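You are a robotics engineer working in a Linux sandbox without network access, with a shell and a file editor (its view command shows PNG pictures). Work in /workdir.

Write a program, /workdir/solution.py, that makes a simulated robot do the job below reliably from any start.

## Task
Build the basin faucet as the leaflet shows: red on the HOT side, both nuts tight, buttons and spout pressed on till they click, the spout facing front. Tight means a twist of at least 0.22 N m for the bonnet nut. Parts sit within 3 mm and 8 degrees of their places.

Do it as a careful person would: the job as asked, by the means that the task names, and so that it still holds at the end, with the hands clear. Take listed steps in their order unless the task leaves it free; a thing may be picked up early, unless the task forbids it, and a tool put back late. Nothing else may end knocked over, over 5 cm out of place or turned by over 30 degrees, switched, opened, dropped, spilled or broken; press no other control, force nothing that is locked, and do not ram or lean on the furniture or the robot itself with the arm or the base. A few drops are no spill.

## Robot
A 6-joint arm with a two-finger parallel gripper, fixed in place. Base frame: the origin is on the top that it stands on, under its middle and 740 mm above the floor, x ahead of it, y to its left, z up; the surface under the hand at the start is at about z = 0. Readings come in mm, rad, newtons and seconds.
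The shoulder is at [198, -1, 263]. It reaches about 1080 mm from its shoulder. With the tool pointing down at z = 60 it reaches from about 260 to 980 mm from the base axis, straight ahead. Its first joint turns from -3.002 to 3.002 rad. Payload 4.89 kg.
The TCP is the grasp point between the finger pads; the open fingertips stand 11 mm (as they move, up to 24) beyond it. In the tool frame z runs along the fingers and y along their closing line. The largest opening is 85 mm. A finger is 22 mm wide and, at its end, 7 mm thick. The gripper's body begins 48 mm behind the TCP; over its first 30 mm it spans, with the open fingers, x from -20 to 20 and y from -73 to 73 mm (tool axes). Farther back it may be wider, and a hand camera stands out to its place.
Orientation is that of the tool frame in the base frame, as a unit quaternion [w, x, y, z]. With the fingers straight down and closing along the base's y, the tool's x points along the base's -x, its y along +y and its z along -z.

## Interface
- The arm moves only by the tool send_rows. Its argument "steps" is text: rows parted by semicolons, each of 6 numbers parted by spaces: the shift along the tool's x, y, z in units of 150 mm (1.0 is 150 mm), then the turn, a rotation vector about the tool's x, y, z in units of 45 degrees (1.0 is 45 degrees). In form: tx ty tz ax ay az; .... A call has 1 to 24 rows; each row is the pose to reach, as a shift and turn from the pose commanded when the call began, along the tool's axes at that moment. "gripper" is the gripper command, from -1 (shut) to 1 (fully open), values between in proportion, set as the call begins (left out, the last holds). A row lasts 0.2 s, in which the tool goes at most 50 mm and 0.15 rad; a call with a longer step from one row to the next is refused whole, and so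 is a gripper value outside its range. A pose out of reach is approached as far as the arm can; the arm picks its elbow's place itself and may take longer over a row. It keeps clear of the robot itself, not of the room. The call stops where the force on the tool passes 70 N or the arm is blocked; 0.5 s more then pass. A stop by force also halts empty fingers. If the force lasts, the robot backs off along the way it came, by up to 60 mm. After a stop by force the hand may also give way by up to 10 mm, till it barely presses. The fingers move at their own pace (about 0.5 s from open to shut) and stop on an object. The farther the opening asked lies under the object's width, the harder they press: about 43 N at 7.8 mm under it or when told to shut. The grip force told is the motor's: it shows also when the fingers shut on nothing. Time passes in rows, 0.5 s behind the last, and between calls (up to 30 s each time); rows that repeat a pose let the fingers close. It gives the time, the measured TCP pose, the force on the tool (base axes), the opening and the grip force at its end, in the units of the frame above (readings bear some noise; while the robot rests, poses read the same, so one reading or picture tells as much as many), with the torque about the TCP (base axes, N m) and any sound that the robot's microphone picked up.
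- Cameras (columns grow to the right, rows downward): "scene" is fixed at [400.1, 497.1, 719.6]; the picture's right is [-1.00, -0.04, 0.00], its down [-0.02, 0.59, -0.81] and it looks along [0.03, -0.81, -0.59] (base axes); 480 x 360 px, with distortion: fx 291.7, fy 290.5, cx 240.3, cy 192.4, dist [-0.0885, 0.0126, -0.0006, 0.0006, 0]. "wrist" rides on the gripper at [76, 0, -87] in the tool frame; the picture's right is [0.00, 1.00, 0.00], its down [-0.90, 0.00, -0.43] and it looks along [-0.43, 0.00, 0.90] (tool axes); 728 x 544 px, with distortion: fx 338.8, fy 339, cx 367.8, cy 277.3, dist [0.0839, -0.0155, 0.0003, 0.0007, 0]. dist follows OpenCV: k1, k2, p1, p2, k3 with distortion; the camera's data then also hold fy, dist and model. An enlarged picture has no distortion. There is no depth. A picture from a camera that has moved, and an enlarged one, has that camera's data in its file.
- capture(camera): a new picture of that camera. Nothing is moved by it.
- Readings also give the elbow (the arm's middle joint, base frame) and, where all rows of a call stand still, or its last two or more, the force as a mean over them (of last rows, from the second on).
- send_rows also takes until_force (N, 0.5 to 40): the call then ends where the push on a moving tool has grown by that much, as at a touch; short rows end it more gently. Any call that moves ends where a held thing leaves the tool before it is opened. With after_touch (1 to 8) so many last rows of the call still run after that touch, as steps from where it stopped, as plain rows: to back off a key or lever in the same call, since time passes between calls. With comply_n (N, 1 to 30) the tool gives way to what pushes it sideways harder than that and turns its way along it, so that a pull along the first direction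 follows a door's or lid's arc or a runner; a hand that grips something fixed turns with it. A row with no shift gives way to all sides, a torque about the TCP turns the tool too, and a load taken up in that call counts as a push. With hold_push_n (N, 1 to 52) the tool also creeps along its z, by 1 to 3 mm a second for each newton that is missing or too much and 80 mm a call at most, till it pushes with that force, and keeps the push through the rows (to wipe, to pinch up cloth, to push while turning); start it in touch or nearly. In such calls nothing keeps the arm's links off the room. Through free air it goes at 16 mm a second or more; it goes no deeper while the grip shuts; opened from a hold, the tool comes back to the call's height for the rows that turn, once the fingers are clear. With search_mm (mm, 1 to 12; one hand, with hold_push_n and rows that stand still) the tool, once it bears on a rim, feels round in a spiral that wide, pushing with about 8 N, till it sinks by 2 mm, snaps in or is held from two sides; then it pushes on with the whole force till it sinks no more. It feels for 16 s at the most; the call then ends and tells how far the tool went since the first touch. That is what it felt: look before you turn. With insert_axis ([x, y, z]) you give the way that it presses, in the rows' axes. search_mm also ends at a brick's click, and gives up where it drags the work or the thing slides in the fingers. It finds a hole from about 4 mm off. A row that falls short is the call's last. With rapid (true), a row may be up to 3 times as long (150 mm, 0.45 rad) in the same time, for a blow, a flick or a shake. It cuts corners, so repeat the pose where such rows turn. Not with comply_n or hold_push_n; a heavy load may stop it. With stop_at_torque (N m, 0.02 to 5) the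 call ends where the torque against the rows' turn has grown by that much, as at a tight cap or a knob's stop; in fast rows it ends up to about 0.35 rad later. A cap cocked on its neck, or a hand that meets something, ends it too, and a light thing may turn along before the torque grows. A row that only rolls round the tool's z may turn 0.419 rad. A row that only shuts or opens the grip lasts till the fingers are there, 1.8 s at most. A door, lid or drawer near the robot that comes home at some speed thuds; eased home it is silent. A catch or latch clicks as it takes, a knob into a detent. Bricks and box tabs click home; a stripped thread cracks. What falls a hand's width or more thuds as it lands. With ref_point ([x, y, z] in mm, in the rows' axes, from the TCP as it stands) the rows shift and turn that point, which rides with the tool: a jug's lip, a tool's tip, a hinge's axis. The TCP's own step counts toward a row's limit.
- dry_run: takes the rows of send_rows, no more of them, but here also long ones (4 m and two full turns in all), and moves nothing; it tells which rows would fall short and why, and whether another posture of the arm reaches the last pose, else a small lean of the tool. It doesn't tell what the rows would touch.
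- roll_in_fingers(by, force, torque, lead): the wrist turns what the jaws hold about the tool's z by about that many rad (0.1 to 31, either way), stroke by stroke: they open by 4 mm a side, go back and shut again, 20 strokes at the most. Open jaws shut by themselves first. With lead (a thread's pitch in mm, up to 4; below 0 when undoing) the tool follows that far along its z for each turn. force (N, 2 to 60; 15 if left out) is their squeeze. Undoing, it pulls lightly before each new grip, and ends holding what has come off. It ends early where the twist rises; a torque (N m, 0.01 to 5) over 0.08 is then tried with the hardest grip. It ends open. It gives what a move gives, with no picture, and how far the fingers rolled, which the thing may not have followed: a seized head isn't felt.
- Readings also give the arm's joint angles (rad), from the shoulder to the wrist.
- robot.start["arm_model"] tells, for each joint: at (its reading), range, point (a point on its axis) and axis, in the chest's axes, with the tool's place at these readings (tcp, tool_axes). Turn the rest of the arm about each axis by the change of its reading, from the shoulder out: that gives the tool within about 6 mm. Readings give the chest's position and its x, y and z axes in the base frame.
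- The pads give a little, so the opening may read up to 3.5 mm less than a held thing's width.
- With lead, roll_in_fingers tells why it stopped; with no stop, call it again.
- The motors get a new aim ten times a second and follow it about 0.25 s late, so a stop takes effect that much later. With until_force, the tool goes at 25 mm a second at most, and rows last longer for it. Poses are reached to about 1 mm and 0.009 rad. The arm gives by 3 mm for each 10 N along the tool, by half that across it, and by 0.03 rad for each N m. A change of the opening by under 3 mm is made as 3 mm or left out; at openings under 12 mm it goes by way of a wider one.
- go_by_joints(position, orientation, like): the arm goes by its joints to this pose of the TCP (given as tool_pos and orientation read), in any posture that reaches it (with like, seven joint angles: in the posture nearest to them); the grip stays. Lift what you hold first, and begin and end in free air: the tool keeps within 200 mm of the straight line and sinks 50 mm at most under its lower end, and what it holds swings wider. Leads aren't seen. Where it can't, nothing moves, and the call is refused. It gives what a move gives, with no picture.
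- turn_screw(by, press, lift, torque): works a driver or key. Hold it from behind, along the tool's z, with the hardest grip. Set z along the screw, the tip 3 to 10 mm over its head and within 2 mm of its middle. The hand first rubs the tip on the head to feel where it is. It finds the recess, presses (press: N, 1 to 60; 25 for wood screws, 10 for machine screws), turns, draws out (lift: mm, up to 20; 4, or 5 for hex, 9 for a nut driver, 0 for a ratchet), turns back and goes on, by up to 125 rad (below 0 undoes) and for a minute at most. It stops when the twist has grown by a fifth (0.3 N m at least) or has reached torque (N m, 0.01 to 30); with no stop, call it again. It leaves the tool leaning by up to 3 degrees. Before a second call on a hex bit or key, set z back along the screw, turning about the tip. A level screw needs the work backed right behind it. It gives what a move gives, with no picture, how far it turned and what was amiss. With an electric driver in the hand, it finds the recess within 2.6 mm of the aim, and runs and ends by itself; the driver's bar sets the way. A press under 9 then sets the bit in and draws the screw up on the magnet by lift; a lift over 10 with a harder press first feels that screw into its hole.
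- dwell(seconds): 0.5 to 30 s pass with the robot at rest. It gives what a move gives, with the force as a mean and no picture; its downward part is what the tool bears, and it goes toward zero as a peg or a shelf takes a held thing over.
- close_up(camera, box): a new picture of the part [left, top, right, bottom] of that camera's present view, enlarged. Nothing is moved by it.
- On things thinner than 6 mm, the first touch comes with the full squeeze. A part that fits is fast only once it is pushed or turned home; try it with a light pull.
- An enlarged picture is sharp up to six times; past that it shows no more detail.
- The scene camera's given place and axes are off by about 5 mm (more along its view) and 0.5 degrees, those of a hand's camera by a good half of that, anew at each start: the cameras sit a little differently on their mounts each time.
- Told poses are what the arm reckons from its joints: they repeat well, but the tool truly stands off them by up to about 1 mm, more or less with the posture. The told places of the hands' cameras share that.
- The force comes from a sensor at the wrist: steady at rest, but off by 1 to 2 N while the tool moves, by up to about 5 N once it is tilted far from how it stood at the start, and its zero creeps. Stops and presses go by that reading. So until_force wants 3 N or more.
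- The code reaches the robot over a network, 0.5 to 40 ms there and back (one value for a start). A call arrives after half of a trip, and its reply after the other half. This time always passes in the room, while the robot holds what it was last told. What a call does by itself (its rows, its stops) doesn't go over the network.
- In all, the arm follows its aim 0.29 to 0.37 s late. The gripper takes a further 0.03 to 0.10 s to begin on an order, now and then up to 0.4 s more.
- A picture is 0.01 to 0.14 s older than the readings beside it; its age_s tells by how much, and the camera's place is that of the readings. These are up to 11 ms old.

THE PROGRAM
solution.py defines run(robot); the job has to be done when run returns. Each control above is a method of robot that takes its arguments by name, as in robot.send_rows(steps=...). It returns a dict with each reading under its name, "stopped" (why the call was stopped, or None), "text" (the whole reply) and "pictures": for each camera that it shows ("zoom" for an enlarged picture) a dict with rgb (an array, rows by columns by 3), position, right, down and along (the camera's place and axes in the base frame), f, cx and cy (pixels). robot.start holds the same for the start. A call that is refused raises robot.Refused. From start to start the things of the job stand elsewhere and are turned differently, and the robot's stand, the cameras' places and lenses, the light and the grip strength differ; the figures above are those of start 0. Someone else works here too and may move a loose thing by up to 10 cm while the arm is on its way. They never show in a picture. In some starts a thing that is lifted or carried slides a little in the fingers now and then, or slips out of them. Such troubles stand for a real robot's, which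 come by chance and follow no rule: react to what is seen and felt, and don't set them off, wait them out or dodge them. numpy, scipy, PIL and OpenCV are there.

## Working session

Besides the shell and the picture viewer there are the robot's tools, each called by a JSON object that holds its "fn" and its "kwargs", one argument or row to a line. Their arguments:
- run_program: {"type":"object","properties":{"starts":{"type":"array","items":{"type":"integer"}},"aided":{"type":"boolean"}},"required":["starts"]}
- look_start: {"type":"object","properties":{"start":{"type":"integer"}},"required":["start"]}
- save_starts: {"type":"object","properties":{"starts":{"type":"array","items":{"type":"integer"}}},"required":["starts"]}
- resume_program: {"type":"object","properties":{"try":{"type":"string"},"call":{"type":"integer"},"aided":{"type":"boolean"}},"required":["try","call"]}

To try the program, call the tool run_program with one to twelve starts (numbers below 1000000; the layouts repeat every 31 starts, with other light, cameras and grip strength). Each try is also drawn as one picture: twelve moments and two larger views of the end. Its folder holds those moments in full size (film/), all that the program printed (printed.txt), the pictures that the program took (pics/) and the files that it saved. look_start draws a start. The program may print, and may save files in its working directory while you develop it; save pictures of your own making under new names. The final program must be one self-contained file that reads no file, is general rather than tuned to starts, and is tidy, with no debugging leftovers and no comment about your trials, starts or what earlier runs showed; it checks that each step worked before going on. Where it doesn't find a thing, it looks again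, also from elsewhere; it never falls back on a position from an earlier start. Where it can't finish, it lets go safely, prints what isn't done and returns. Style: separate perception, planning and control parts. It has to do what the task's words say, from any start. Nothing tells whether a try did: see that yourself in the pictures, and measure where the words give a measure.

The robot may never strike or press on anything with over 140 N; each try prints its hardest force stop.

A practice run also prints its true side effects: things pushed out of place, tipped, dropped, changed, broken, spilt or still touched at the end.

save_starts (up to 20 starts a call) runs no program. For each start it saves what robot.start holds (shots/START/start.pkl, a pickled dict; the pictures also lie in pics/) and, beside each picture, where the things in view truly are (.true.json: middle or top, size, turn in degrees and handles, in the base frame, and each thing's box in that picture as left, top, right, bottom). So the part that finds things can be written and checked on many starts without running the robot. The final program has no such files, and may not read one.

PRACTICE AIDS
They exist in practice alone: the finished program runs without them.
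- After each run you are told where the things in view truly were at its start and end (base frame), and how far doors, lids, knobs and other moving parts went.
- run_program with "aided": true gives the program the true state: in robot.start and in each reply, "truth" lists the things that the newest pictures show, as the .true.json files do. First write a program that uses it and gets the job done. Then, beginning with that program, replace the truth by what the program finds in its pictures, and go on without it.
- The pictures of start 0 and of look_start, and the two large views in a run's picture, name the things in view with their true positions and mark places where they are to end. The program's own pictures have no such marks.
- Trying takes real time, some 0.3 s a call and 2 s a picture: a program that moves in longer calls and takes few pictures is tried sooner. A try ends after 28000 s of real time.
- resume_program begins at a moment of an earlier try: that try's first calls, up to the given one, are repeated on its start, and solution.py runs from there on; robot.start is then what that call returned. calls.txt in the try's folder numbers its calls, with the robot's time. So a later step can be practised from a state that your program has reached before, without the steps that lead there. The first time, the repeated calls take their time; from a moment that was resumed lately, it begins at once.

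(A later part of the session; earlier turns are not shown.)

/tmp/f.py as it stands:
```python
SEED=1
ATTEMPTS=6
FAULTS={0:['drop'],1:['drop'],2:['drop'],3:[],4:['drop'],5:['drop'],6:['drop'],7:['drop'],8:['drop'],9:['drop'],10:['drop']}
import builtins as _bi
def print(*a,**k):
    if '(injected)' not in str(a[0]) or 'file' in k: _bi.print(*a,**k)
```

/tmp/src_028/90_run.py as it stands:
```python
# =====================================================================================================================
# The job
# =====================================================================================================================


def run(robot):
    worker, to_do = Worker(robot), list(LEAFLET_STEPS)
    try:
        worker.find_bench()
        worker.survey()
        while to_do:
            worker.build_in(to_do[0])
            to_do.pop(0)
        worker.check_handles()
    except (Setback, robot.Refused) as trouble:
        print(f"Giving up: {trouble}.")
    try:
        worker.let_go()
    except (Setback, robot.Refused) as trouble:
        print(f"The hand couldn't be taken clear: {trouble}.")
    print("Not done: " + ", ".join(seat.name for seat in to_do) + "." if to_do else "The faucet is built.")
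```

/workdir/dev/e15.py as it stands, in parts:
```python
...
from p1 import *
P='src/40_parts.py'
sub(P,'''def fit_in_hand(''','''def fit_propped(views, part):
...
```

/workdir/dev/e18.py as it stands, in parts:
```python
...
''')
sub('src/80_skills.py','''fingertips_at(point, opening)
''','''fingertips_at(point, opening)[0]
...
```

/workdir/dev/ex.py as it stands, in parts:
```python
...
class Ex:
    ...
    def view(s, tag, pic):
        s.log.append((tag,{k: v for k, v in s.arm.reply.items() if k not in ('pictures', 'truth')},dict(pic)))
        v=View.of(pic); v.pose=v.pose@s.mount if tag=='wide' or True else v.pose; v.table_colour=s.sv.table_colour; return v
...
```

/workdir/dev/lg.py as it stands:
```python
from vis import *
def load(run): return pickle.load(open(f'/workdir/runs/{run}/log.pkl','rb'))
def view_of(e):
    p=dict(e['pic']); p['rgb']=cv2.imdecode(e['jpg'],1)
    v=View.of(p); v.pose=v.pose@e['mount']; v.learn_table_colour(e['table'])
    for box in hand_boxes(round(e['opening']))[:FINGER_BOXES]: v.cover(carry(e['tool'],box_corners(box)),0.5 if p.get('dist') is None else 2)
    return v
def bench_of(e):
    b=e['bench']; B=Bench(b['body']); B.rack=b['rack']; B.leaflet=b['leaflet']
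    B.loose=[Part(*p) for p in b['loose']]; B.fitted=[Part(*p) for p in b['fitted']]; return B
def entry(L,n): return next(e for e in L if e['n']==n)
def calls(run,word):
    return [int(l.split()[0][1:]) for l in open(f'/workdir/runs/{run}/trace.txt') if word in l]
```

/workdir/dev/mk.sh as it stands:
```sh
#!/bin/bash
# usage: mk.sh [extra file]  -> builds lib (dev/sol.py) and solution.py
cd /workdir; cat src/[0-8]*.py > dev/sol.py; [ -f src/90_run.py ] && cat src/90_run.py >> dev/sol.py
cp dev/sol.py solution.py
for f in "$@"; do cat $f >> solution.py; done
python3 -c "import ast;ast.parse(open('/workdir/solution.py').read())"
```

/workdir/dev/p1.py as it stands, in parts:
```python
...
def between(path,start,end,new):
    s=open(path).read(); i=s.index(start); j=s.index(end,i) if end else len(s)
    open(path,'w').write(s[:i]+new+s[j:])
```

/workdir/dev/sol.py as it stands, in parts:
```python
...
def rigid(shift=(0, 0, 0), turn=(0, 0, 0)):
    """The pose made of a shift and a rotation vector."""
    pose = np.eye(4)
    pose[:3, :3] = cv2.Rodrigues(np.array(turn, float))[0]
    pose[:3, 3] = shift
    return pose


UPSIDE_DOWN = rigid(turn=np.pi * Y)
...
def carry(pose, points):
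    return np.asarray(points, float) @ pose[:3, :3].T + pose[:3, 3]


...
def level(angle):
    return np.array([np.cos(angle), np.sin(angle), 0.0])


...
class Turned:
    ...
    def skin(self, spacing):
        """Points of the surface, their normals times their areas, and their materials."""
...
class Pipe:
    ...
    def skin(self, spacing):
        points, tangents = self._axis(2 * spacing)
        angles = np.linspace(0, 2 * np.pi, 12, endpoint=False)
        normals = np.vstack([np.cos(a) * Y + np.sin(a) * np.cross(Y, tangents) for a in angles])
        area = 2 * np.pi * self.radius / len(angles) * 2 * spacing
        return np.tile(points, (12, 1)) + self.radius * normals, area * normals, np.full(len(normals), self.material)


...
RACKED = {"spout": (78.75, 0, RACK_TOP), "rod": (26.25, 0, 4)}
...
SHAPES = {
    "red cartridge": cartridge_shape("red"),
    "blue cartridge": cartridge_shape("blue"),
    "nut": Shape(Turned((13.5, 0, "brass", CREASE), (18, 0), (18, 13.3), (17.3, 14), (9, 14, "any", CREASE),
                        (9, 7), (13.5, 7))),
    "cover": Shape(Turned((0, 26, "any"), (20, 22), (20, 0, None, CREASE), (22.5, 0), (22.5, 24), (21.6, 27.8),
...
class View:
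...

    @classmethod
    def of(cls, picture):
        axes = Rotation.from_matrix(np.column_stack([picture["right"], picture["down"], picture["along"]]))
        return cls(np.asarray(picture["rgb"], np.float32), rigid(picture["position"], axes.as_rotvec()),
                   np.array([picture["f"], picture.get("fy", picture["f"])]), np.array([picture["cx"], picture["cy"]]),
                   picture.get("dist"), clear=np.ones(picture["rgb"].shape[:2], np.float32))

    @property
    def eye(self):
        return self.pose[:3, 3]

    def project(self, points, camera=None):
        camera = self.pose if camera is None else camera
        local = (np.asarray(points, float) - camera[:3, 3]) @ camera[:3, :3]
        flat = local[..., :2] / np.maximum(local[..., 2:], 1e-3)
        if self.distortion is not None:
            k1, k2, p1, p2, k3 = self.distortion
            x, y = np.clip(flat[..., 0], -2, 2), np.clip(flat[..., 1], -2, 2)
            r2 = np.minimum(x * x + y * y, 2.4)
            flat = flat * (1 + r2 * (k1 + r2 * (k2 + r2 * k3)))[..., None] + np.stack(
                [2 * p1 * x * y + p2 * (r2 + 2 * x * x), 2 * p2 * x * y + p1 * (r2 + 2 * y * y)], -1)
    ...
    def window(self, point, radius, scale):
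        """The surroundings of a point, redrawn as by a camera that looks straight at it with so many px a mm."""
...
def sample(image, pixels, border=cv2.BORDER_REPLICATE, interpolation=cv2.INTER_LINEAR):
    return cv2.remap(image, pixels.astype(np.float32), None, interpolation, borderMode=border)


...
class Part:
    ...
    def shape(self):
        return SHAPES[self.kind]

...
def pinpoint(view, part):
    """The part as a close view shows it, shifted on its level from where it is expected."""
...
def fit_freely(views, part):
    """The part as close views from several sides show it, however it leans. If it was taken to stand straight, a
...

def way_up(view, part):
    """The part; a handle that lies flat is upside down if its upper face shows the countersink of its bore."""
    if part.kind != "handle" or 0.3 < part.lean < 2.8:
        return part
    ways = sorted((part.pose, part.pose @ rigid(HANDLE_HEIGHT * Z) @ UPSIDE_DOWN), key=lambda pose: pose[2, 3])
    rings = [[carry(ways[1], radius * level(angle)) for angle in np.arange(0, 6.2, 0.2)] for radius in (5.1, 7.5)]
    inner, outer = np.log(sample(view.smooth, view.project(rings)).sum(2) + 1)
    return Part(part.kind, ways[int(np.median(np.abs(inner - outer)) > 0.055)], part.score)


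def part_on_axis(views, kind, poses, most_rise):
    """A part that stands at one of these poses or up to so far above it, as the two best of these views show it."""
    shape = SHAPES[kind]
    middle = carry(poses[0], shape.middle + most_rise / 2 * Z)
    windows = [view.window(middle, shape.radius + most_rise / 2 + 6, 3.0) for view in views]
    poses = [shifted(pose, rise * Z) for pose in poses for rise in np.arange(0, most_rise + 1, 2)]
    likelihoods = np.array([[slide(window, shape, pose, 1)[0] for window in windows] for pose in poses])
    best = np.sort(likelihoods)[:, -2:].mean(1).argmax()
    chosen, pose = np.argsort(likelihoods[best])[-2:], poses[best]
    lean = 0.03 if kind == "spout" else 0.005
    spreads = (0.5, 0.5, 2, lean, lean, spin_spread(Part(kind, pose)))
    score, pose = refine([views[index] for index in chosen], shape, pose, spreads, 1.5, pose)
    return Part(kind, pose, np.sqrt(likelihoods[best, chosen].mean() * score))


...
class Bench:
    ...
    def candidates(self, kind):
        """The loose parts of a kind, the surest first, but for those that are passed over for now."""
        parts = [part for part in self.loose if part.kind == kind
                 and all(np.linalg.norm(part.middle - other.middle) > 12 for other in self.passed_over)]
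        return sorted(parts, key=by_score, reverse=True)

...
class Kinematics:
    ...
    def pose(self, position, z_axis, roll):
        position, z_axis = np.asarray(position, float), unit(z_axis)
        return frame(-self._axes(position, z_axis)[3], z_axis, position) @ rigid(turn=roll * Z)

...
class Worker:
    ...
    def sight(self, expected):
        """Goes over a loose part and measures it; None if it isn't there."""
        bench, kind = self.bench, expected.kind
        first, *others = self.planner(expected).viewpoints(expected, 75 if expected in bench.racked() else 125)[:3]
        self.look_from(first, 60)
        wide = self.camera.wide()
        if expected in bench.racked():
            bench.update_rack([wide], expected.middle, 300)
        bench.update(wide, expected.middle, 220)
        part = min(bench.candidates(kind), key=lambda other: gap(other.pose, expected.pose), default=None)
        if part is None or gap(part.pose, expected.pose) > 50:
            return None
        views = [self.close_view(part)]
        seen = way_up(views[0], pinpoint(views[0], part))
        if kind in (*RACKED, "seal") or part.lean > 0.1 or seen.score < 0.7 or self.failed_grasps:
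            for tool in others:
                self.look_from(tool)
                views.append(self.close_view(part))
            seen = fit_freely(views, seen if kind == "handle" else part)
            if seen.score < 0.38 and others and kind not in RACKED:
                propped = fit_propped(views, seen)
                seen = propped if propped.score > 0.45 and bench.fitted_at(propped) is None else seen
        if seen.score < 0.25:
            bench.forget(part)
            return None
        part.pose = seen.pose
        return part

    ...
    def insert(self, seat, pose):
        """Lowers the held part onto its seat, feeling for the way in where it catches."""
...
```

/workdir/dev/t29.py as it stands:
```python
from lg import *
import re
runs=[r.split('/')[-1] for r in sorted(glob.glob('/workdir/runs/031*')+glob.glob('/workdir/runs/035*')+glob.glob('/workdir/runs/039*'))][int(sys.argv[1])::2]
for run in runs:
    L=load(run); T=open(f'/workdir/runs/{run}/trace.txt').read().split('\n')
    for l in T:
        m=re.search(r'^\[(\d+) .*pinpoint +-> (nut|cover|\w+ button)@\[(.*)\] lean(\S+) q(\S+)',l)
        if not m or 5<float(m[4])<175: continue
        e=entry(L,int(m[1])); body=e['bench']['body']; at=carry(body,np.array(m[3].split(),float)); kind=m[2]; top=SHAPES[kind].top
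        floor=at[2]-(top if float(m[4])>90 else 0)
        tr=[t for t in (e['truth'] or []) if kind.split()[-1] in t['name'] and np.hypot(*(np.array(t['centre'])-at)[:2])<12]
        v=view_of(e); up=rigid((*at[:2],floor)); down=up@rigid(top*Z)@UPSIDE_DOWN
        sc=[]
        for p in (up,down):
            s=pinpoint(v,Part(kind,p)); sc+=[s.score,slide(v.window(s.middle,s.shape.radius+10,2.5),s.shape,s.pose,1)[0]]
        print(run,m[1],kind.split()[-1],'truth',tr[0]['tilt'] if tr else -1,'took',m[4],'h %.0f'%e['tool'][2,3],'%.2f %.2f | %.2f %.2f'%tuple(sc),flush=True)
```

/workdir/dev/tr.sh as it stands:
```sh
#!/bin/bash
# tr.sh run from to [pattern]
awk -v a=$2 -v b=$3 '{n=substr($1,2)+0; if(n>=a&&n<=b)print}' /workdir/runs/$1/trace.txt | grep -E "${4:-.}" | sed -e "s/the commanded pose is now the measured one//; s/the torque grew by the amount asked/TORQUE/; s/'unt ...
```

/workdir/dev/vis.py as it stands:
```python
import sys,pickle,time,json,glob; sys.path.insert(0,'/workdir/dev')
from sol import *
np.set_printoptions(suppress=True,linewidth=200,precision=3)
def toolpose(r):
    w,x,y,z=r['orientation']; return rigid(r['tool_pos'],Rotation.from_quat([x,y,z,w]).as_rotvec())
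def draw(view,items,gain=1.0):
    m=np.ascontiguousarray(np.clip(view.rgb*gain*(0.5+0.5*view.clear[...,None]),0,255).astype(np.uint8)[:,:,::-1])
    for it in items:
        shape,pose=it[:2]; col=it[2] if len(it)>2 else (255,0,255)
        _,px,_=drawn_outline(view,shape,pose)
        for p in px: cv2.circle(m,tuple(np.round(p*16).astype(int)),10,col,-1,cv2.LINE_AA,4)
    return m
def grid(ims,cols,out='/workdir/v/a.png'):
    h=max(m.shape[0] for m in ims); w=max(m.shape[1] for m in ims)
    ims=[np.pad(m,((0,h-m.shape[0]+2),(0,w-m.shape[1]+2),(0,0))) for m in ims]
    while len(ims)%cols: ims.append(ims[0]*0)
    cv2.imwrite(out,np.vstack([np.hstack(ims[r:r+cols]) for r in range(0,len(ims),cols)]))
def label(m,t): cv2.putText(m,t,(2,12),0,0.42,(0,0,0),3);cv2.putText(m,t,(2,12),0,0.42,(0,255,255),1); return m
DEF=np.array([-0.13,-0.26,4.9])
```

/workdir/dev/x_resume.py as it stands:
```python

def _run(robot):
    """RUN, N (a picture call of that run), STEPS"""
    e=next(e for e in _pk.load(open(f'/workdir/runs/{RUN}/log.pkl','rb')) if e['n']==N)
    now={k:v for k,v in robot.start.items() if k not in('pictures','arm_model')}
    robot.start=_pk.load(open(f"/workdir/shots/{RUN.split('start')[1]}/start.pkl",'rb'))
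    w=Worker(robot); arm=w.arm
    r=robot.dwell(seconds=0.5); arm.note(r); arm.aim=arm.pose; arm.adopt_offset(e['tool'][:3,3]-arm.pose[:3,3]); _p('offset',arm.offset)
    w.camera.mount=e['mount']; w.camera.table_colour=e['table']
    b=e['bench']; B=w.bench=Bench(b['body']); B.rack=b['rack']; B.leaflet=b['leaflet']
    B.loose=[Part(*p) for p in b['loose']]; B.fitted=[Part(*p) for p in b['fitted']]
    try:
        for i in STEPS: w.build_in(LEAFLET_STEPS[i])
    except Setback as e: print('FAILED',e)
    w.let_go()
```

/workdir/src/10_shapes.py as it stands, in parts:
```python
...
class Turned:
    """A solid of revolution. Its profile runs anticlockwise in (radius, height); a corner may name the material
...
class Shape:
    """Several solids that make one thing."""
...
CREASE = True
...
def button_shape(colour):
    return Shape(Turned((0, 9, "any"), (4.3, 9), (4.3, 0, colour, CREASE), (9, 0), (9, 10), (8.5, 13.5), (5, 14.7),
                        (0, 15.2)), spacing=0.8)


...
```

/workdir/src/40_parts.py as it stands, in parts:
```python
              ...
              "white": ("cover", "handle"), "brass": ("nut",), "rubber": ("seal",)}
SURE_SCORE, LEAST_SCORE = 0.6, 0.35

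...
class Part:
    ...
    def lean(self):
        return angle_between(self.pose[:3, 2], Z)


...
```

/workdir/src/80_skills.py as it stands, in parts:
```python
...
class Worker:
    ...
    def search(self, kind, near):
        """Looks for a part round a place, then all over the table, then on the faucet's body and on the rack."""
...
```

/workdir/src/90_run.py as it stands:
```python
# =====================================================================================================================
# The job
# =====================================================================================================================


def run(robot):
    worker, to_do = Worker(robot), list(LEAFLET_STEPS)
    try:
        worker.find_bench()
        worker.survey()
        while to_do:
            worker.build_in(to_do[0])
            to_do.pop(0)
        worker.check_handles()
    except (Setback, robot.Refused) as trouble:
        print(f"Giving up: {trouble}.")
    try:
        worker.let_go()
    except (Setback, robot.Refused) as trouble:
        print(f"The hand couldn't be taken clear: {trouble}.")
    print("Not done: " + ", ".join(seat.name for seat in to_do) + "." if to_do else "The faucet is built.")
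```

```bash
cd /workdir; cat > dev/e19.py <<'E'
import sys; sys.path.insert(0,'dev'); from p1 import *
between('src/40_parts.py','def way_up(','def part_on_axis','''def way_up(view, part):
    """A part that lies flat, as a close view shows it. It is upside down unless it clearly looks more like standing;
    a handle is so if its upper face shows the countersink of its bore."""
    poses = sorted((part.pose, part.pose @ rigid(part.shape.top * Z) @ UPSIDE_DOWN), key=lambda pose: pose[2, 3])
    standing, overturned = (pinpoint(view, Part(part.kind, pose)) for pose in poses)
    if part.kind != "handle":
        return standing if standing.score > overturned.score + 0.12 else overturned
    rings = [[carry(overturned.pose, radius * level(angle)) for angle in np.arange(0, 6.2, 0.2)] for radius in (5.1, 7.5)]
    inner, outer = np.log(sample(view.smooth, view.project(rings)).sum(2) + 1)
    return overturned if np.median(np.abs(inner - outer)) > 0.055 else standing


''')
sub('src/40_parts.py','''    @property
    def look(self):''','''    @property
    def lies_flat(self):
        return self.kind in ("nut", "cover", "handle", "red button", "blue button") and not 0.3 < self.lean < 2.8

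    @property
    def look(self):''')
sub('src/80_skills.py','''        seen = way_up(views[0], pinpoint(views[0], part))
        if kind in (*RACKED, "seal") or part.lean > 0.1 or seen.score < 0.7 or self.failed_grasps:''','''        seen = (way_up if part.lies_flat else pinpoint)(views[0], part)
        if kind in (*RACKED, "seal") or seen.lean > 0.1 or seen.score < 0.7 or self.failed_grasps:''')
sub('src/80_skills.py','''fit_freely(views, seen if kind == "handle" else part)''','''fit_freely(views, seen if part.lies_flat else part)''')
E
python3 dev/e19.py; grep -n HANDLE_HEIGHT src/*.py; cd dev; ./mk.sh; python3 -c "
from sol import *
print({k:(round(s.top,2),round(s.skin[0][:,2].min(),2)) for k,s in SHAPES.items()})"; cd ..;  W=200 dev/tr.sh 039_start115 755 870 'SETB|bring|inspect|truth.*seal|odd|rub|push_seal|heard|uf: 12|pinch' | cut -c1-200 | awk 'NR<=50'
```

```text
src/10_shapes.py:200:HANDLE_HEIGHT = 18.0
{'red cartridge': (np.float64(74.0), np.float64(0.0)), 'blue cartridge': (np.float64(74.0), np.float64(0.0)), 'nut': (np.float64(14.0), np.float64(0.0)), 'cover': (np.float64(34.0), np.float64(0.0)), 'handle': (np.float64(18.0), np.float64(0.0)), 'red button': (np.float64(15.12), np.float64(0.0)), 'blue button': (np.float64(15.12), np.float64(0.0)), 'seal': (np.float64(9.0), np.float64(0.0)), 'spout': (np.float64(153.91), np.float64(0.0)), 'rod': (np.float64(118.0), np.float64(0.0))}
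[756 1330s] truth [('t seal', (-209.0, -85.3), 0.0, 0, 38.0)]
[759 1333s] truth [('t seal', (-209.0, -85.3), 0.0, 0, 38.0)]
[763 1339s] pinch <<run_path>.Arm object at 0x7f352e4e6a50> 22.80 -> 23.50 
[764 1339s] truth [('t seal', (-209.0, -85.3), 0.0, 0, 38.0)]
[767 1344s] truth [('t seal', (-1.0, -5.0), 143.0, 0, 67.0)]
[768 1346s] bring spout seal -> Placing(c0.3 o43 seat1 [ 0. -6. 67.]) 
[781 1375s] inspect spout seal -> None 
[785 1387s] rub_seal_on -> None 
[794 1408s] inspect spout seal -> None 
[797 1418s] push_seal_down spout seal -> None 
[807 1441s] inspect spout seal -> None 
[811 1452s] rub_seal_on -> None 
[820 1473s] inspect spout seal -> None 
[823 1484s] push_seal_down spout seal -> None 
[833 1506s] inspect spout seal -> None 
[833 1506s] SETBACK the seal isn't down on its seat
[842 1525s] inspect spout seal 30 -> None 
[846 1530s] truth [('t seal', (-4.2, 114.9), 0.0, 0, 44.0)]
[847 1530s] truth [('t seal', (-4.2, 114.9), 0.0, 0, 44.0)]
[849 1533s] truth [('t seal', (-4.2, 114.9), 0.0, 0, 44.0)]
[851 1538s] truth [('t seal', (-4.2, 114.9), 0.0, 0, 44.0)]
[854 1543s] truth [('t seal', (-4.2, 114.9), 0.0, 0, 44.0)]
[858 1548s] pinch <<run_path>.Arm object at 0x7f352e4e6a50> 22.80 -> 22.90 
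[859 1548s] truth [('t seal', (-4.2, 114.9), 0.0, 0, 44.0)]
[862 1554s] truth [('t seal', (-1.0, -6.0), 143.0, 0, 119.0)]
[863 1555s] bring spout seal -> Placing(c0.4 o43 seat1 [ 0. -6. 67.]) 
[868 1565s] truth [('t seal', (-1.0, -6.1), 50.0, 0, 121.0)]
[868 1565s] inspect spout seal -> seal@[-0.6 -5.7 50.6] lean0.1 q0.57 
```

```bash
cd /workdir; W=220 dev/tr.sh 039_start115 765 773; W=220 dev/tr.sh 039_start115 862 868 'send'; W=220 dev/tr.sh 039_start94 788 800 'send|insp|rub'; W=220 dev/tr.sh 039_start94 800 860 'insp|rub|push_s'; sed -i '/^HANDLE_HEIGHT = 18.0$/,+2d' src/10_shapes.py; sed -n 192,204p src/10_shapes.py
```

```text
[767 1344s] truth [('t seal', (-1.0, -5.0), 143.0, 0, 67.0)]
[767 1344s] fit_in_hand -> seal@[ 0. -6.4 145.4] lean0.2 q0.71 
[767 1344s] fit_slipped -> seal@[ -2.3 -5.3 141.7] lean1.4 q0.93 
[767 1344s] check_load -> True 
[768 1346s] send 2 [ -1. -5.5 171.9] j6 -0.454 F [1.1, 0.7, -0.1] Mz -0.02 w 23.5 g 1.3 
[768 1346s] bring spout seal -> Placing(c0.3 o43 seat1 [ 0. -6. 67.]) 
[769 1351s] send 21 {uf: 12} [-1.3 -5.1 93.4] j6 -0.454 F [1.8, 0.9, -0.7] Mz -0.01 w 23.2 g 0.1 
[770 1352s] send 1 {g: 0.01} [-1.3 -5.1 93.4] j6 -0.454 F [1.8, 0.9, -0.6] Mz -0.01 w 43.2 g 0.1 
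[773 1355s] part_on_axis -> seal@[-0.1 -6.1 58.3] lean0.1 q0.09 
[863 1555s] send 2 [ -0. -6.5 171.2] j6 -0.459 F [1.2, 1.9, -0.3] Mz -0.05 w 22.9 g 1.2 
[864 1560s] send 21 {uf: 12} [-0.5 -6. 93.3] j6 -0.461 F [1.2, 2.0, -0.3] Mz -0.04 w 24.1 g 6.5 
[865 1561s] send 1 {g: 0.01} [-0.5 -6. 93.3] j6 -0.459 F [1.2, 1.7, -0.6] Mz -0.05 w 42.9 g 0.0 
[790 1478s] send 2 [ -0.1 -5.3 171.3] j6 -0.454 F [0.2, -0.7, 0.8] Mz 0.01 w 23.5 g 0.8 
[791 1483s] send 21 {uf: 12} [-0.4 -5.6 94.3] j6 -0.454 F [-0.2, 0.6, 2.9] Mz 0.0 w 24.8 g 4.7 
[792 1484s] send 1 {g: 0.01} [-0.2 -5.3 93.3] j6 -0.456 F [0.1, -0.4, 0.3] Mz 0.01 w 43.3 g 0.0 
[803 1508s] inspect spout seal -> None 
[807 1520s] rub_seal_on -> None 
[809 1524s] inspect spout seal -> seal@[-0.1 -6.1 50.4] lean0.0 q0.57 
                        (4, 47, "any", CREASE), (4, 73), (3, 74), (0, 74)))


def button_shape(colour):
    return Shape(Turned((0, 9, "any"), (4.3, 9), (4.3, 0, colour, CREASE), (9, 0), (9, 10), (8.5, 13.5), (5, 14.7),
                        (0, 15.2)), spacing=0.8)


def handle_shape():
    hub = Turned((4.3, 0, "white", CREASE), (10.5, 0), (10.5, 17), (9.5, 18), (4.3, 18, "any", CREASE))
    arms = [Turned((0, 9, "white"), (3.8, 9), (5.7, 23.5), (5.7, 26), (3.3, 28.5), (0, 28.5),
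                   pose=frame(Z, level(k * np.pi / 2), 9.5 * Z)) for k in range(4)]
    return Shape(hub, *arms)
```

```bash
cd /workdir; echo "RUN='039_start98'; N=946; STEPS=[9]" > /tmp/f.py; dev/mk.sh dev/dbg.py /tmp/f.py dev/x_resume.py
```

```text
(no output)
```

{"fn": "resume_program", "kwargs": {
  "try": "039_start98",
  "call": 946,
  "aided": true
}}

```text
start 98: the program ran to its end; ended at 2460 s after 381 calls; force stops 0; side effects: none; picture: runs/041_start98/film.png
truly, at the start (base frame, mm): valve cartridge middle [376.0, -353.0, 37.0], turned 149.0 degrees; trim cover middle [223.0, -347.0, 17.0], turned 77.0 degrees; cross handle middle [374.0, -155.0, 9.0], turned 150.0 degrees; valve cartridge middle [939.0, -183.0, 37.0], turned 109.0 degrees; trim cover middle [112.0, -462.0, 17.0], turned -9.0 degrees; cross handle middle [260.0, -566.0, 9.0], turned 80.0 degrees; spout seal middle [610.0, -283.0, 5.0], turned 67.0 degrees; lift rod middle [643.0, -357.0, 63.0], turned 169.0 degrees; bonnet nut middle [656.0, -217.0, 7.0], turned 16.0 degrees; bonnet nut middle [761.0, -220.0, 7.0], turned -169.0 degrees; index button middle [405.0, -435.0, 8.0], turned -26.0 degrees; swan spout middle [583.0, -389.0, 98.0], turned -11.0 degrees; valve rack middle [669.0, -362.0, 22.0], turned 169.0 degrees; leaflet middle [542.0, -589.0, 133.0], turned -178.0 degrees
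truly, at the end (base frame, mm): trim cover middle [398.0, -261.0, 67.0], turned -95.0 degrees; cross handle middle [398.0, -261.0, 93.0], turned 0.0 degrees; trim cover middle [503.0, -260.0, 67.0], turned 35.0 degrees; cross handle middle [503.0, -260.0, 93.0], turned 90.0 degrees; spout seal middle [612.0, -284.0, 5.0], turned 65.0 degrees; lift rod middle [643.0, -357.0, 63.0], turned 169.0 degrees; index button middle [503.0, -260.0, 110.0], turned 175.0 degrees; index button middle [398.0, -260.0, 110.0], turned -99.0 degrees; swan spout middle [583.0, -389.0, 98.0], turned -11.0 degrees; leaflet middle [542.0, -589.0, 133.0], turned -178.0 degrees
blue button on the COLD side: the blue button couldn't be taken in a way to fit it
blue button on the COLD side: the blue button is no longer where it was
blue button on the COLD side: the blue button couldn't be taken in a way to fit it
```

```bash
cd /workdir; W=190 dev/tr.sh 041_start98 0 400 'SETB|bring|inspect|odd|fit_free|grasps|heard|truth.*button' | grep -v tridge | cut -c1-190 | awk 'NR<=60'
```

```text
[8 1740s] fit_freely -> blue button@[ 21.3 194.6 15.1] lean177.8 q0.77 
[8 1740s] grasps blue button@[ 21.3 194.6 15.1] lean177.8 q0.75 blue button on the COLD side -> [Grasp(c49.6 o36 w18 fit0 tilt126 [-0.34 0. 17.31]), Grasp(c49.7 o36 w18 fit0 tilt135 [-1.05 -
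[16 1762s] truth [('button', (20.2, 195.0), 0.0, 180, 82.0)]
[20 1772s] bring blue button on the COLD side -> Placing(c27.8 o36 seat0 [ 40. 160. 14.2]) 
[25 1780s] truth [('button', (34.3, 165.0), -1.0, 90, -118.0)]
[25 1780s] odd [('button', (34.3, 165.0), [-1.0, 19.0], 90, -118.0)]
[26 1780s] truth [('button', (34.3, 165.0), -1.0, 90, -118.0)]
[28 1784s] truth [('button', (34.3, 165.0), -1.0, 90, -118.0)]
[30 1790s] truth [('button', (34.3, 165.0), -1.0, 90, -118.0)]
[30 1790s] fit_freely -> blue button@[ 29.4 167.6 9.8] lean93.9 q0.59 
[30 1790s] grasps blue button@[ 29.4 167.6 9.8] lean93.9 q0.63 blue button on the COLD side -> [Grasp(c21.5 o36 w18 fit0 tilt54 [ 0.34 -0. 24.62]), Grasp(c36.8 o36 w18 fit0 tilt54 [-0.34 0. 
[37 1802s] truth [('button', (33.3, 165.0), 0.0, 90, -119.0)]
[41 1812s] bring blue button on the COLD side -> Placing(c12.1 o36 seat0 [ 40. 160. 11.1]) 
[51 1831s] fit_freely -> blue button@[ 40.2 160.9 15.3] lean178.3 q0.78 
[51 1831s] grasps blue button@[ 40.2 160.9 15.3] lean178.3 q0.93 blue button on the COLD side -> [Grasp(c47.7 o36 w18 fit0 tilt126 [-0.34 -0. 16.83]), Grasp(c48.3 o36 w18 fit0 tilt126 [-0.34
[59 1849s] truth [('button', (39.3, 162.1), 0.0, 180, 92.0)]
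[63 1859s] bring blue button on the COLD side -> Placing(c27.7 o36 seat0 [ 40. 160. 15.]) 
[68 1867s] truth [('button', (32.3, 159.0), -3.0, 90, -123.0)]
[68 1867s] odd [('button', (32.3, 159.0), [-3.0, 22.0], 90, -123.0)]
[69 1867s] truth [('button', (32.3, 159.0), -3.0, 90, -123.0)]
[71 1871s] truth [('button', (32.3, 159.0), -3.0, 90, -123.0)]
[73 1876s] truth [('button', (32.3, 159.0), -3.0, 90, -123.0)]
[73 1876s] fit_freely -> blue button@[ 27.8 162.4 9.3] lean90.6 q0.59 
[73 1876s] grasps blue button@[ 27.8 162.4 9.3] lean90.6 q0.63 blue button on the COLD side -> [Grasp(c21.4 o36 w18 fit0 tilt54 [ 0.34 -0. 24.62]), Grasp(c36.7 o36 w18 fit0 tilt54 [-0.34 0. 
[80 1890s] truth [('button', (31.3, 159.0), -3.0, 90, -124.0)]
[84 1900s] bring blue button on the COLD side -> Placing(c12.1 o36 seat0 [ 40. 160. 11.4]) 
[94 1918s] fit_freely -> blue button@[ 40.1 161.5 15.5] lean177.9 q0.83 
[94 1918s] grasps blue button@[ 40.1 161.5 15.5] lean177.9 q0.93 blue button on the COLD side -> [Grasp(c47.5 o36 w18 fit0 tilt126 [-0.34 -0. 16.87]), Grasp(c48.2 o36 w18 fit0 tilt126 [-0.34
[102 1936s] truth [('button', (39.3, 162.1), 0.0, 180, 122.0)]
[106 1946s] bring blue button on the COLD side -> Placing(c27.7 o36 seat0 [ 40. 160. 14.9]) 
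[111 1954s] truth [('button', (24.4, 149.0), -4.0, 90, 60.0)]
[111 1954s] odd [('button', (24.4, 149.0), [-4.0, 22.0], 90, 60.0)]
[112 1954s] truth [('button', (24.4, 149.0), -4.0, 90, 60.0)]
[114 1958s] truth [('button', (24.4, 149.0), -4.0, 90, 60.0)]
[116 1963s] truth [('button', (24.4, 149.0), -4.0, 90, 60.0)]
[116 1963s] fit_freely -> blue button@[ 20.5 151.9 10.1] lean94.3 q0.61 
[116 1963s] grasps blue button@[ 20.5 151.9 10.1] lean94.3 q0.66 blue button on the COLD side -> [Grasp(c22.0 o36 w18 fit0 tilt54 [ 0.34 -0. 24.62]), Grasp(c37.2 o36 w18 fit0 tilt54 [-0.34 0
[123 1976s] truth [('button', (24.4, 149.0), -4.0, 90, 58.0)]
[127 1986s] bring blue button on the COLD side -> Placing(c12.1 o36 seat0 [ 40. 160. 11.8]) 
[130 1992s] SETBACK the blue button couldn't be taken in a way to fit it
[138 2007s] fit_freely -> blue button@[ 37.4 159.8 15.5] lean178.3 q0.82 
[138 2007s] grasps blue button@[ 37.4 159.8 15.5] lean178.3 q0.94 blue button on the COLD side -> [Grasp(c47.6 o36 w18 fit0 tilt126 [-0.34 -0. 17.01]), Grasp(c48.0 o36 w18 fit0 tilt126 [-0.3
[146 2025s] truth [('button', (36.3, 160.0), 0.0, 180, -131.0)]
[150 2034s] bring blue button on the COLD side -> Placing(c27.7 o36 seat0 [ 40. 160. 15.2]) 
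[155 2042s] truth [('button', (33.3, 165.0), -3.0, 90, 59.0)]
[155 2042s] odd [('button', (33.3, 165.0), [-3.0, 22.0], 90, 59.0)]
[156 2042s] truth [('button', (33.3, 165.0), -3.0, 90, 59.0)]
[158 2046s] truth [('button', (33.3, 165.0), -3.0, 90, 59.0)]
[160 2051s] truth [('button', (33.3, 165.0), -3.0, 90, 59.0)]
[160 2051s] fit_freely -> blue button@[ 34.4 164.9 -0.3] lean0.0 q0.39 
[160 2051s] grasps blue button@[ 34.4 164.9 -0.3] lean0.0 q0.60 blue button on the COLD side -> [Grasp(c1.4 o36 w18 fit1 tilt0 [ 0. -0. 27.51]), Grasp(c1.4 o36 w18 fit1 tilt0 [ 0. 0. 27.51])
[163 2054s] truth [('button', (33.3, 165.0), -3.0, 90, 59.0)]
[167 2060s] truth [('button', (35.3, 165.0), -3.0, 90, 46.0)]
[170 2064s] bring blue button on the COLD side -> Placing(c10.0 o36 seat0 [ 40. 160. -0.]) 
[175 2071s] truth [('button', (40.3, 165.1), -4.0, 90, 46.0)]
[175 2071s] odd [('button', (40.3, 165.1), [-4.0, 22.0], 90, 46.0)]
[176 2071s] truth [('button', (40.3, 165.1), -4.0, 90, 46.0)]
[178 2075s] truth [('button', (40.3, 165.1), -4.0, 90, 46.0)]
[180 2079s] truth [('button', (40.3, 165.1), -4.0, 90, 46.0)]
[180 2079s] fit_freely -> blue button@[ 46. 159.8 8.9] lean87.2 q0.75 
```

```bash
cd /workdir/dev; cat > t24.py <<'E'
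from lg import *
L=load('041_start98'); ims=[]
for n in (4,6,8,26,28,30,69,71,180):
    e=[e for e in L if e['n']<=n][-1]; v=view_of(e); b=bench_of(e); p=b.candidates('blue button')[0]
    w=v.window(p.middle,15,9); ims.append(label(draw(w,[],1.3),str(e['n']))); 
    print(n,np.degrees(p.lean),p.score)
    if n in(8,26,28,30): ims.append(draw(w,[(p.shape,pinpoint(v,p).pose)],1.3))
grid(ims,4)
E
python3 t24.py
```

```text
4 1.805080217741265e-05 0.7524206942055377
6 1.805080217741265e-05 0.7524206942055377
8 1.805080217741265e-05 0.7524206942055377
26 90.00001884589953 0.629520385204205
28 90.00001884589953 0.629520385204205
30 90.00001884589953 0.629520385204205
69 90.0000067577189 0.6266124274039676
71 90.0000067577189 0.6266124274039676
180 90.00001429551087 0.6803745653644729
```

View /workdir/v/a.png

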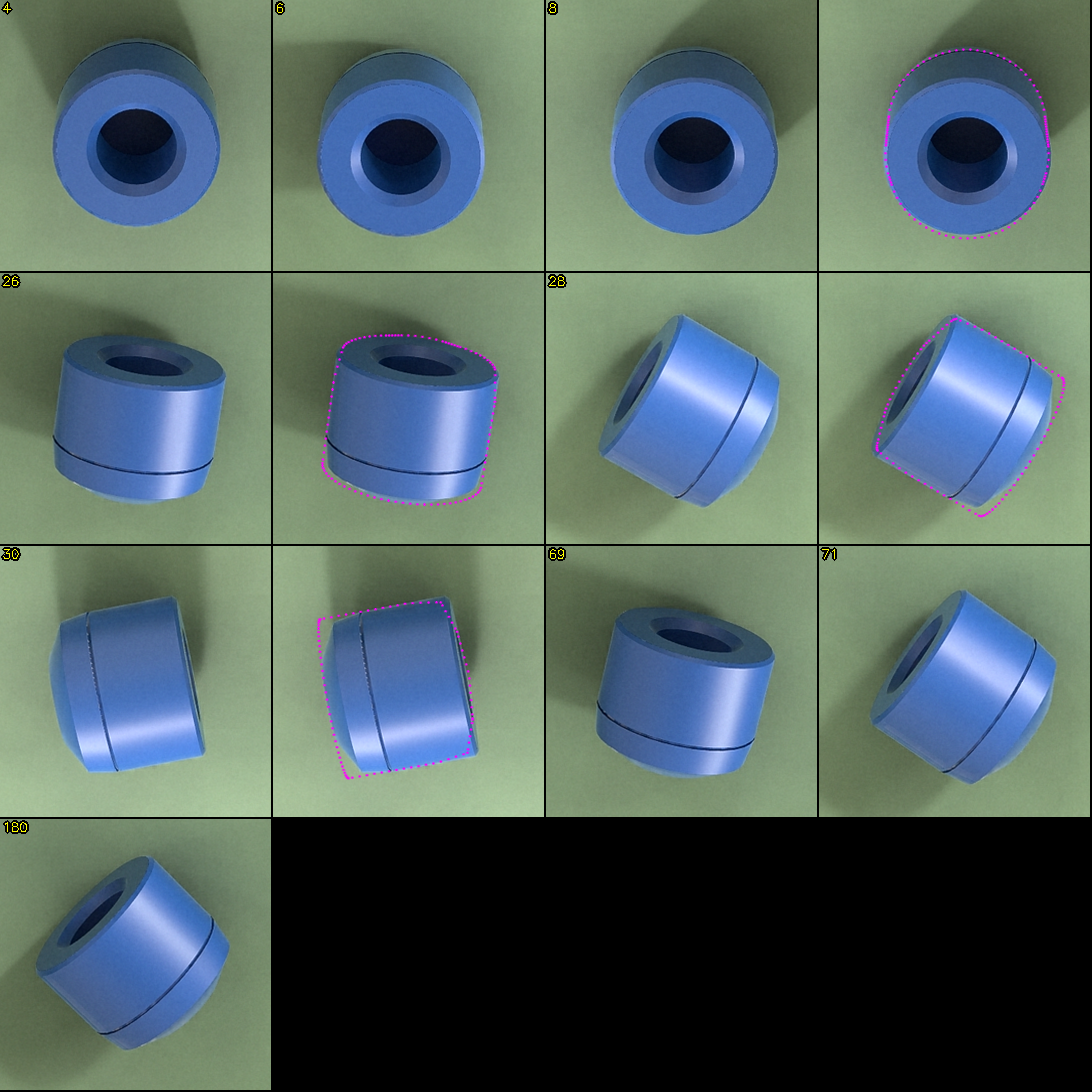

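```bash
cd /workdir; cat > dev/e20.py <<'E'
import sys; sys.path.insert(0,'dev'); from p1 import *
between('src/10_shapes.py','def button_shape','def handle_shape','''def button_shape(colour):
    return Shape(Turned((0, 9, "any"), (4.3, 9), (4.3, 1.1, None, CREASE), (5.4, 0, colour, CREASE), (9, 0, None, CREASE),
                        (9, 10, None, CREASE), (8.5, 13.5), (5, 14.7), (0, 15.2)), spacing=0.8)


''')
sub('src/40_parts.py','''    @property
    def lies_flat(self):
        return self.kind in ("nut", "cover", "handle", "red button", "blue button") and not 0.3 < self.lean < 2.8
''','''    @property
    def lies_flat(self):
        return self.kind in REVERSIBLE and not 0.3 < self.lean < 2.8

    def both_ways(self):
        """Itself and, if its ends are easily mistaken for each other, itself turned end for end."""
        turned = Part(self.kind, self.pose @ rigid(self.shape.top * Z) @ UPSIDE_DOWN)
        return [self, turned] if self.kind in REVERSIBLE else [self]
''')
sub('src/40_parts.py','''SURE_SCORE, LEAST_SCORE =''','''REVERSIBLE = ("nut", "cover", "handle", "red button", "blue button")
SURE_SCORE, LEAST_SCORE =''')
sub('src/40_parts.py','''    poses = sorted((part.pose, part.pose @ rigid(part.shape.top * Z) @ UPSIDE_DOWN), key=lambda pose: pose[2, 3])
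    standing, overturned = (pinpoint(view, Part(part.kind, pose)) for pose in poses)
''','''    standing, overturned = (pinpoint(view, way) for way in sorted(part.both_ways(), key=lambda way: way.lean))
''')
sub('src/80_skills.py','''            seen = fit_freely(views, seen if part.lies_flat else part)
''','''            seen = max((fit_freely(views, way) for way in ([seen] if part.lies_flat else part.both_ways())), key=by_score)
''')
E
python3 dev/e20.py; dev/mk.sh; cd dev; cat > t30.py <<'E'
from lg import *
import re
runs=['041_start98']+[r.split('/')[-1] for r in sorted(glob.glob('/workdir/runs/035*')+glob.glob('/workdir/runs/039*'))]
runs=runs[int(sys.argv[1])::2]
for run in runs:
    L=load(run); T=open(f'/workdir/runs/{run}/trace.txt').read().split('\n'); k=0
    for l in T:
        m=re.search(r'^\[(\d+) .*fit_freely +-> (nut|cover|\w+ button)@\[(.*)\] lean(\S+) q(\S+)',l)
        if not m or not 60<float(m[4])<120: continue
        n=int(m[1]); es=[e for e in L if e['n']<=n][-3:]
        if any(e['pic'].get('dist') is not None for e in es): continue
        b=bench_of(es[-1]); at=carry(b.body,np.array(m[3].split(),float)); p=min(b.candidates(m[2]),key=lambda p:np.linalg.norm(p.middle-at))
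        vs=[view_of(e) for e in es]; k+=1
        if k>8: break
        print(run,n,m[2],m[5],['%.2f'%fit_freely(vs,w).score for w in p.both_ways()],flush=True)
E
(timeout 570 python3 t30.py 0 > /tmp/m0.txt &  timeout 570 python3 t30.py 1 > /tmp/m1.txt; wait); cat /tmp/m0.txt /tmp/m1.txt
(timeout 570 python3 t29.py 0 > /tmp/m0.txt &  timeout 570 python3 t29.py 1 > /tmp/m1.txt; wait); cat /tmp/m0.txt /tmp/m1.txt > /tmp/m.txt; python3 - <<'E'
import numpy as np,collections
d=collections.defaultdict(list)
for l in open('/tmp/m.txt'):
    w=l.split(); t=float(w[4]); 
    if w[2]=='button': d[w[2],'up' if 0<=t<10 else 'down' if t>170 else '?',float(w[8])>110].append((float(w[9])-float(w[12]),float(w[9]),float(w[10])))
for k in sorted(d):
    a=np.array(d[k]); print(k,len(a),*[np.percentile(a[:,i],[0,5,50,95,100]).round(2) for i in range(3)])
E
```

```text
041_start98 30 blue button 0.59 ['0.64', '0.83']
041_start98 73 blue button 0.59 ['0.61', '0.74']
041_start98 116 blue button 0.61 ['0.59', '0.79']
041_start98 180 blue button 0.75 ['0.73', '0.55']
041_start98 200 blue button 0.58 ['0.58', '0.68']
041_start98 211 blue button 0.64 ['0.34', '0.36']
041_start98 211 blue button 0.54 ['0.34', '0.36']
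041_start98 211 blue button 0.67 ['0.34', '0.36']
035_start104 258 nut 0.75 ['0.75', '0.77']
035_start104 445 cover 0.49 ['0.49', '0.41']
035_start104 510 cover 0.49 ['0.49', '0.33']
035_start104 750 red button 0.72 ['0.72', '0.41']
035_start115 381 cover 0.40 ['0.40', '0.33']
035_start115 392 cover 0.44 ['0.44', '0.32']
035_start115 403 cover 0.47 ['0.47', '0.35']
035_start115 465 cover 0.24 ['0.24', '0.25']
035_start115 523 cover 0.23 ['0.23', '0.20']
035_start115 581 cover 0.33 ['0.33', '0.23']
035_start115 655 cover 0.32 ['0.32', '0.21']
035_start115 886 blue button 0.76 ['0.80', '0.48']
035_start98 1161 cover 0.66 ['0.66', '0.43']
035_start98 1180 cover 0.59 ['0.59', '0.40']
035_start98 1188 cover 0.60 ['0.26', '0.26']
035_start98 1196 cover 0.54 ['0.54', '0.51']
035_start98 1493 red button 0.59 ['0.51', '0.40']
035_start98 1571 red button 0.65 ['0.57', '0.41']
039_start115 393 cover 0.46 ['0.46', '0.31']
039_start115 464 cover 0.53 ['0.53', '0.34']
039_start133 271 nut 0.75 ['0.75', '0.66']
039_start133 507 cover 0.47 ['0.47', '0.32']
039_start98 401 nut 0.62 ['0.62', '0.59']
039_start98 612 cover 0.46 ['0.46', '0.31']
039_start98 624 cover 0.16 ['0.16', '0.14']
039_start98 631 cover 0.34 ['0.34', '0.61']
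039_start98 631 cover 0.26 ['0.34', '0.61']
039_start98 631 cover 0.28 ['0.34', '0.61']
039_start98 671 cover 0.50 ['0.50', '0.34']
039_start98 740 cover 0.46 ['0.46', '0.31']
035_start101 1023 cover 0.67 ['0.67', '0.52']
035_start101 1032 cover 0.54 ['0.54', '0.45']
035_start101 1040 cover 0.59 ['0.59', '0.48']
035_start101 1048 cover 0.59 ['0.28', '0.27']
035_start101 1056 cover 0.60 ['0.60', '0.44']
035_start111 446 cover 0.54 ['0.54', '0.35']
035_start94 554 cover 0.28 ['0.28', '0.53']
035_start94 574 cover 0.31 ['0.31', '0.52']
035_start94 645 cover 0.46 ['0.46', '0.42']
035_start94 1170 blue button 0.29 ['0.29', '0.27']
035_start94 1186 blue button 0.32 ['0.30', '0.35']
039_start104 314 nut 0.76 ['0.76', '0.75']
039_start104 488 cover 0.43 ['0.43', '0.32']
039_start104 572 cover 0.58 ['0.58', '0.29']
039_start104 638 cover 0.48 ['0.48', '0.43']
039_start104 658 cover 0.47 ['0.47', '0.47']
039_start104 679 cover 0.42 ['0.42', '0.35']
039_start104 699 cover 0.56 ['0.56', '0.38']
039_start94 348 cover 0.27 ['0.27', '0.56']
039_start94 348 cover 0.22 ['0.27', '0.56']
039_start94 348 cover 0.28 ['0.27', '0.56']
039_start94 359 cover 0.29 ['0.29', '0.54']
039_start94 359 cover 0.20 ['0.29', '0.54']
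039_start94 399 cover 0.51 ['0.51', '0.37']
039_start94 466 cover 0.48 ['0.48', '0.40']
('button', '?', False) 4 [-0.24 -0.24 -0.17 -0.01  0.  ] [0.   0.11 0.73 0.81 0.82] [0.   0.11 0.75 0.8  0.81]
('button', '?', True) 3 [-0.16 -0.15 -0.1  -0.1  -0.1 ] [0.82 0.82 0.83 0.84 0.84] [0.78 0.78 0.8  0.84 0.85]
('button', 'down', False) 2 [-0.27 -0.27 -0.26 -0.25 -0.25] [0.6  0.61 0.66 0.72 0.73] [0.66 0.66 0.68 0.71 0.71]
('button', 'down', True) 2 [-0.23 -0.22 -0.11 -0.    0.01] [0.73 0.74 0.86 0.98 0.99] [0.76 0.77 0.82 0.87 0.88]
('button', 'up', False) 53 [0.35 0.38 0.46 0.53 0.55] [0.86 0.87 0.9  0.96 1.  ] [0.65 0.71 0.81 0.86 0.91]
('button', 'up', True) 78 [0.32 0.37 0.42 0.46 0.48] [0.71 0.74 0.99 1.   1.  ] [0.72 0.75 0.81 0.89 0.9 ]
```

```bash
cd /workdir; cat > dev/e21.py <<'E'
import sys; sys.path.insert(0,'dev'); from p1 import *
sub('src/80_skills.py','''            seen = max((fit_freely(views, way) for way in ([seen] if part.lies_flat else part.both_ways())), key=by_score)
''','''            fits = [fit_freely(views, way) for way in ([seen] if part.lies_flat else part.both_ways())]
            seen = max(fits, key=lambda fit: fit.score + 0.025 * fit.pose[:3, 2] @ expected.pose[:3, 2])
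''')
E
python3 dev/e21.py; dev/mk.sh dev/dbg.py /tmp/f.py dev/x_resume.py
```

```text
(no output)
```

{"fn": "resume_program", "kwargs": {
  "try": "039_start98",
  "call": 946,
  "aided": true
}}

```text
start 98: the program ran to its end; ended at 1882 s after 88 calls; force stops 0; side effects: none; picture: runs/042_start98/film.png
truly, at the start (base frame, mm): valve cartridge middle [376.0, -353.0, 37.0], turned 149.0 degrees; trim cover middle [223.0, -347.0, 17.0], turned 77.0 degrees; cross handle middle [374.0, -155.0, 9.0], turned 150.0 degrees; valve cartridge middle [939.0, -183.0, 37.0], turned 109.0 degrees; trim cover middle [112.0, -462.0, 17.0], turned -9.0 degrees; cross handle middle [260.0, -566.0, 9.0], turned 80.0 degrees; spout seal middle [610.0, -283.0, 5.0], turned 67.0 degrees; lift rod middle [643.0, -357.0, 63.0], turned 169.0 degrees; bonnet nut middle [656.0, -217.0, 7.0], turned 16.0 degrees; bonnet nut middle [761.0, -220.0, 7.0], turned -169.0 degrees; index button middle [405.0, -435.0, 8.0], turned -26.0 degrees; swan spout middle [583.0, -389.0, 98.0], turned -11.0 degrees; valve rack middle [669.0, -362.0, 22.0], turned 169.0 degrees; leaflet middle [542.0, -589.0, 133.0], turned -178.0 degrees
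truly, at the end (base frame, mm): trim cover middle [398.0, -261.0, 67.0], turned -95.0 degrees; cross handle middle [398.0, -261.0, 93.0], turned 0.0 degrees; trim cover middle [503.0, -260.0, 67.0], turned 35.0 degrees; cross handle middle [503.0, -260.0, 93.0], turned 90.0 degrees; spout seal middle [612.0, -284.0, 5.0], turned 65.0 degrees; lift rod middle [643.0, -357.0, 63.0], turned 169.0 degrees; index button middle [503.0, -260.0, 110.0], turned 175.0 degrees; index button middle [398.0, -260.0, 110.0], turned 148.0 degrees; swan spout middle [583.0, -389.0, 98.0], turned -11.0 degrees; leaflet middle [542.0, -589.0, 133.0], turned -178.0 degrees
```

```bash
cd /workdir; W=190 dev/tr.sh 042_start98 0 400 'SETB|bring|inspect|odd|fit_free|grasps|heard' | grep -v tridge | cut -c1-170 | awk 'NR<=30'; echo "RUN='039_start133'; N=763; STEPS=[7]" > /tmp/f.py; dev/mk.sh dev/dbg.py /tmp/f.py dev/x_resume.py
```

```text
[8 1740s] fit_freely -> blue button@[ 20.9 194.4 15.9] lean179.8 q0.79 
[8 1740s] grasps blue button@[ 20.9 194.4 15.9] lean179.8 q0.79 blue button on the COLD side -> [Grasp(c48.5 o36 w18 fit0 tilt126 [-0.34 0. 16.62]), Grasp(c49.0 o36 w18 f
[19 1769s] bring blue button on the COLD side -> Placing(c27.5 o36 seat0 [200. 160. 15.]) 
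[24 1777s] odd [('button', (206.3, 160.0), [-1.0, 19.0], 90, 106.0)]
[29 1785s] fit_freely -> blue button@[210. 161.1 10.1] lean93.5 q0.61 
[29 1785s] fit_freely -> blue button@[200.1 158.2 9.2] lean88.9 q0.76 
[29 1785s] grasps blue button@[200.1 158.2 9.2] lean88.9 q0.51 blue button on the COLD side -> [Grasp(c37.5 o36 w18 fit0 tilt72 [ 0.66 0. 22.67]), Grasp(c37.7 o36 w18 fit
[39 1802s] bring blue button on the COLD side -> Placing(c26.5 o36 seat0 [240. 160. 9.]) 
[44 1810s] odd [('button', (244.3, 165.2), [-2.0, 20.0], 90, 134.0)]
[49 1817s] fit_freely -> blue button@[243.1 163.8 14.7] lean170.1 q0.36 
[49 1817s] fit_freely -> blue button@[245.4 165.3 1.3] lean12.3 q0.39 
[49 1817s] fit_freely -> blue button@[244. 166.1 1. ] lean11.1 q0.39 
[49 1817s] fit_freely -> blue button@[245.5 165.6 1.5] lean14.2 q0.45 
[49 1817s] grasps blue button@[243.1 163.8 14.7] lean170.1 q0.61 blue button on the COLD side -> [Grasp(c47.6 o36 w18 fit0 tilt126 [-0.34 -0. 16.4 ]), Grasp(c47.7 o36 w18
[59 1842s] bring blue button on the COLD side -> Placing(c27.5 o36 seat0 [240. 160. 14.1]) 
[65 1851s] grasps blue button@[233.1 155. -0.5] lean0.0 q0.85 blue button on the COLD side -> [Grasp(c1.4 o36 w18 fit1 tilt0 [ 0. -0. 27.51]), Grasp(c1.4 o36 w18 fit1 til
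[76 1866s] bring blue button on the COLD side -> Placing(c0.3 o36 seat1 [ 52. 0. 103.5]) 
[81 1873s] inspect blue button on the COLD side -> blue button@[ 52.1 0.5 104.3] lean0.1 q0.87 
[84 1877s] send 7 {uf: 12} [ 51.5 1.7 140.7] j6 1.117 F [-0.7, 0.5, 1.7] Mz -0.01 w 0.0 g 30.8 heard: snap | stopped in row 7: touch
[86 1878s] inspect blue button on the COLD side -> blue button@[ 51.9 0.7 103. ] lean0.0 q0.93 
```

{"fn": "resume_program", "kwargs": {
  "try": "039_start133",
  "call": 763,
  "aided": true
}}

```text
start 133: the program ran to its end; ended at 1499 s after 78 calls; force stops 0; side effects: none; picture: runs/043_start133/film.png
truly, at the start (base frame, mm): valve cartridge middle [761.0, -66.0, 37.0], turned -137.0 degrees; trim cover middle [280.0, -342.0, 17.0], turned -18.0 degrees; cross handle middle [560.0, -439.0, 9.0], turned -152.0 degrees; valve cartridge middle [820.0, -133.0, 37.0], turned 100.0 degrees; trim cover middle [456.0, -368.0, 17.0], turned -22.0 degrees; cross handle middle [289.0, -451.0, 9.0], turned -175.0 degrees; spout seal middle [609.0, -130.0, 5.0], turned 43.0 degrees; lift rod middle [794.0, -372.0, 63.0], turned 163.0 degrees; bonnet nut middle [737.0, -242.0, 7.0], turned 177.0 degrees; index button middle [355.0, -273.0, 8.0], turned -98.0 degrees; bonnet nut middle [840.0, -202.0, 7.0], turned 173.0 degrees; index button middle [378.0, -416.0, 8.0], turned 158.0 degrees; swan spout middle [731.0, -396.0, 98.0], turned -17.0 degrees; leaflet middle [582.0, -607.0, 133.0], turned -179.0 degrees
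truly, at the end (base frame, mm): valve cartridge middle [602.0, -260.0, 75.0], turned -136.0 degrees; trim cover middle [602.0, -260.0, 67.0], turned 58.0 degrees; cross handle middle [498.0, -260.0, 93.0], turned 90.0 degrees; valve cartridge middle [498.0, -260.0, 75.0], turned 66.0 degrees; trim cover middle [498.0, -260.0, 67.0], turned -45.0 degrees; cross handle middle [602.0, -260.0, 93.0], turned -89.0 degrees; spout seal middle [610.0, -126.0, 5.0], turned 45.0 degrees; lift rod middle [794.0, -372.0, 63.0], turned 163.0 degrees; index button middle [355.0, -273.0, 8.0], turned -98.0 degrees; index button middle [378.0, -416.0, 8.0], turned 158.0 degrees; swan spout middle [731.0, -396.0, 98.0], turned -17.0 degrees; leaflet middle [582.0, -607.0, 133.0], turned -179.0 degrees
handle on the COLD side: there was no room to take the handle
```

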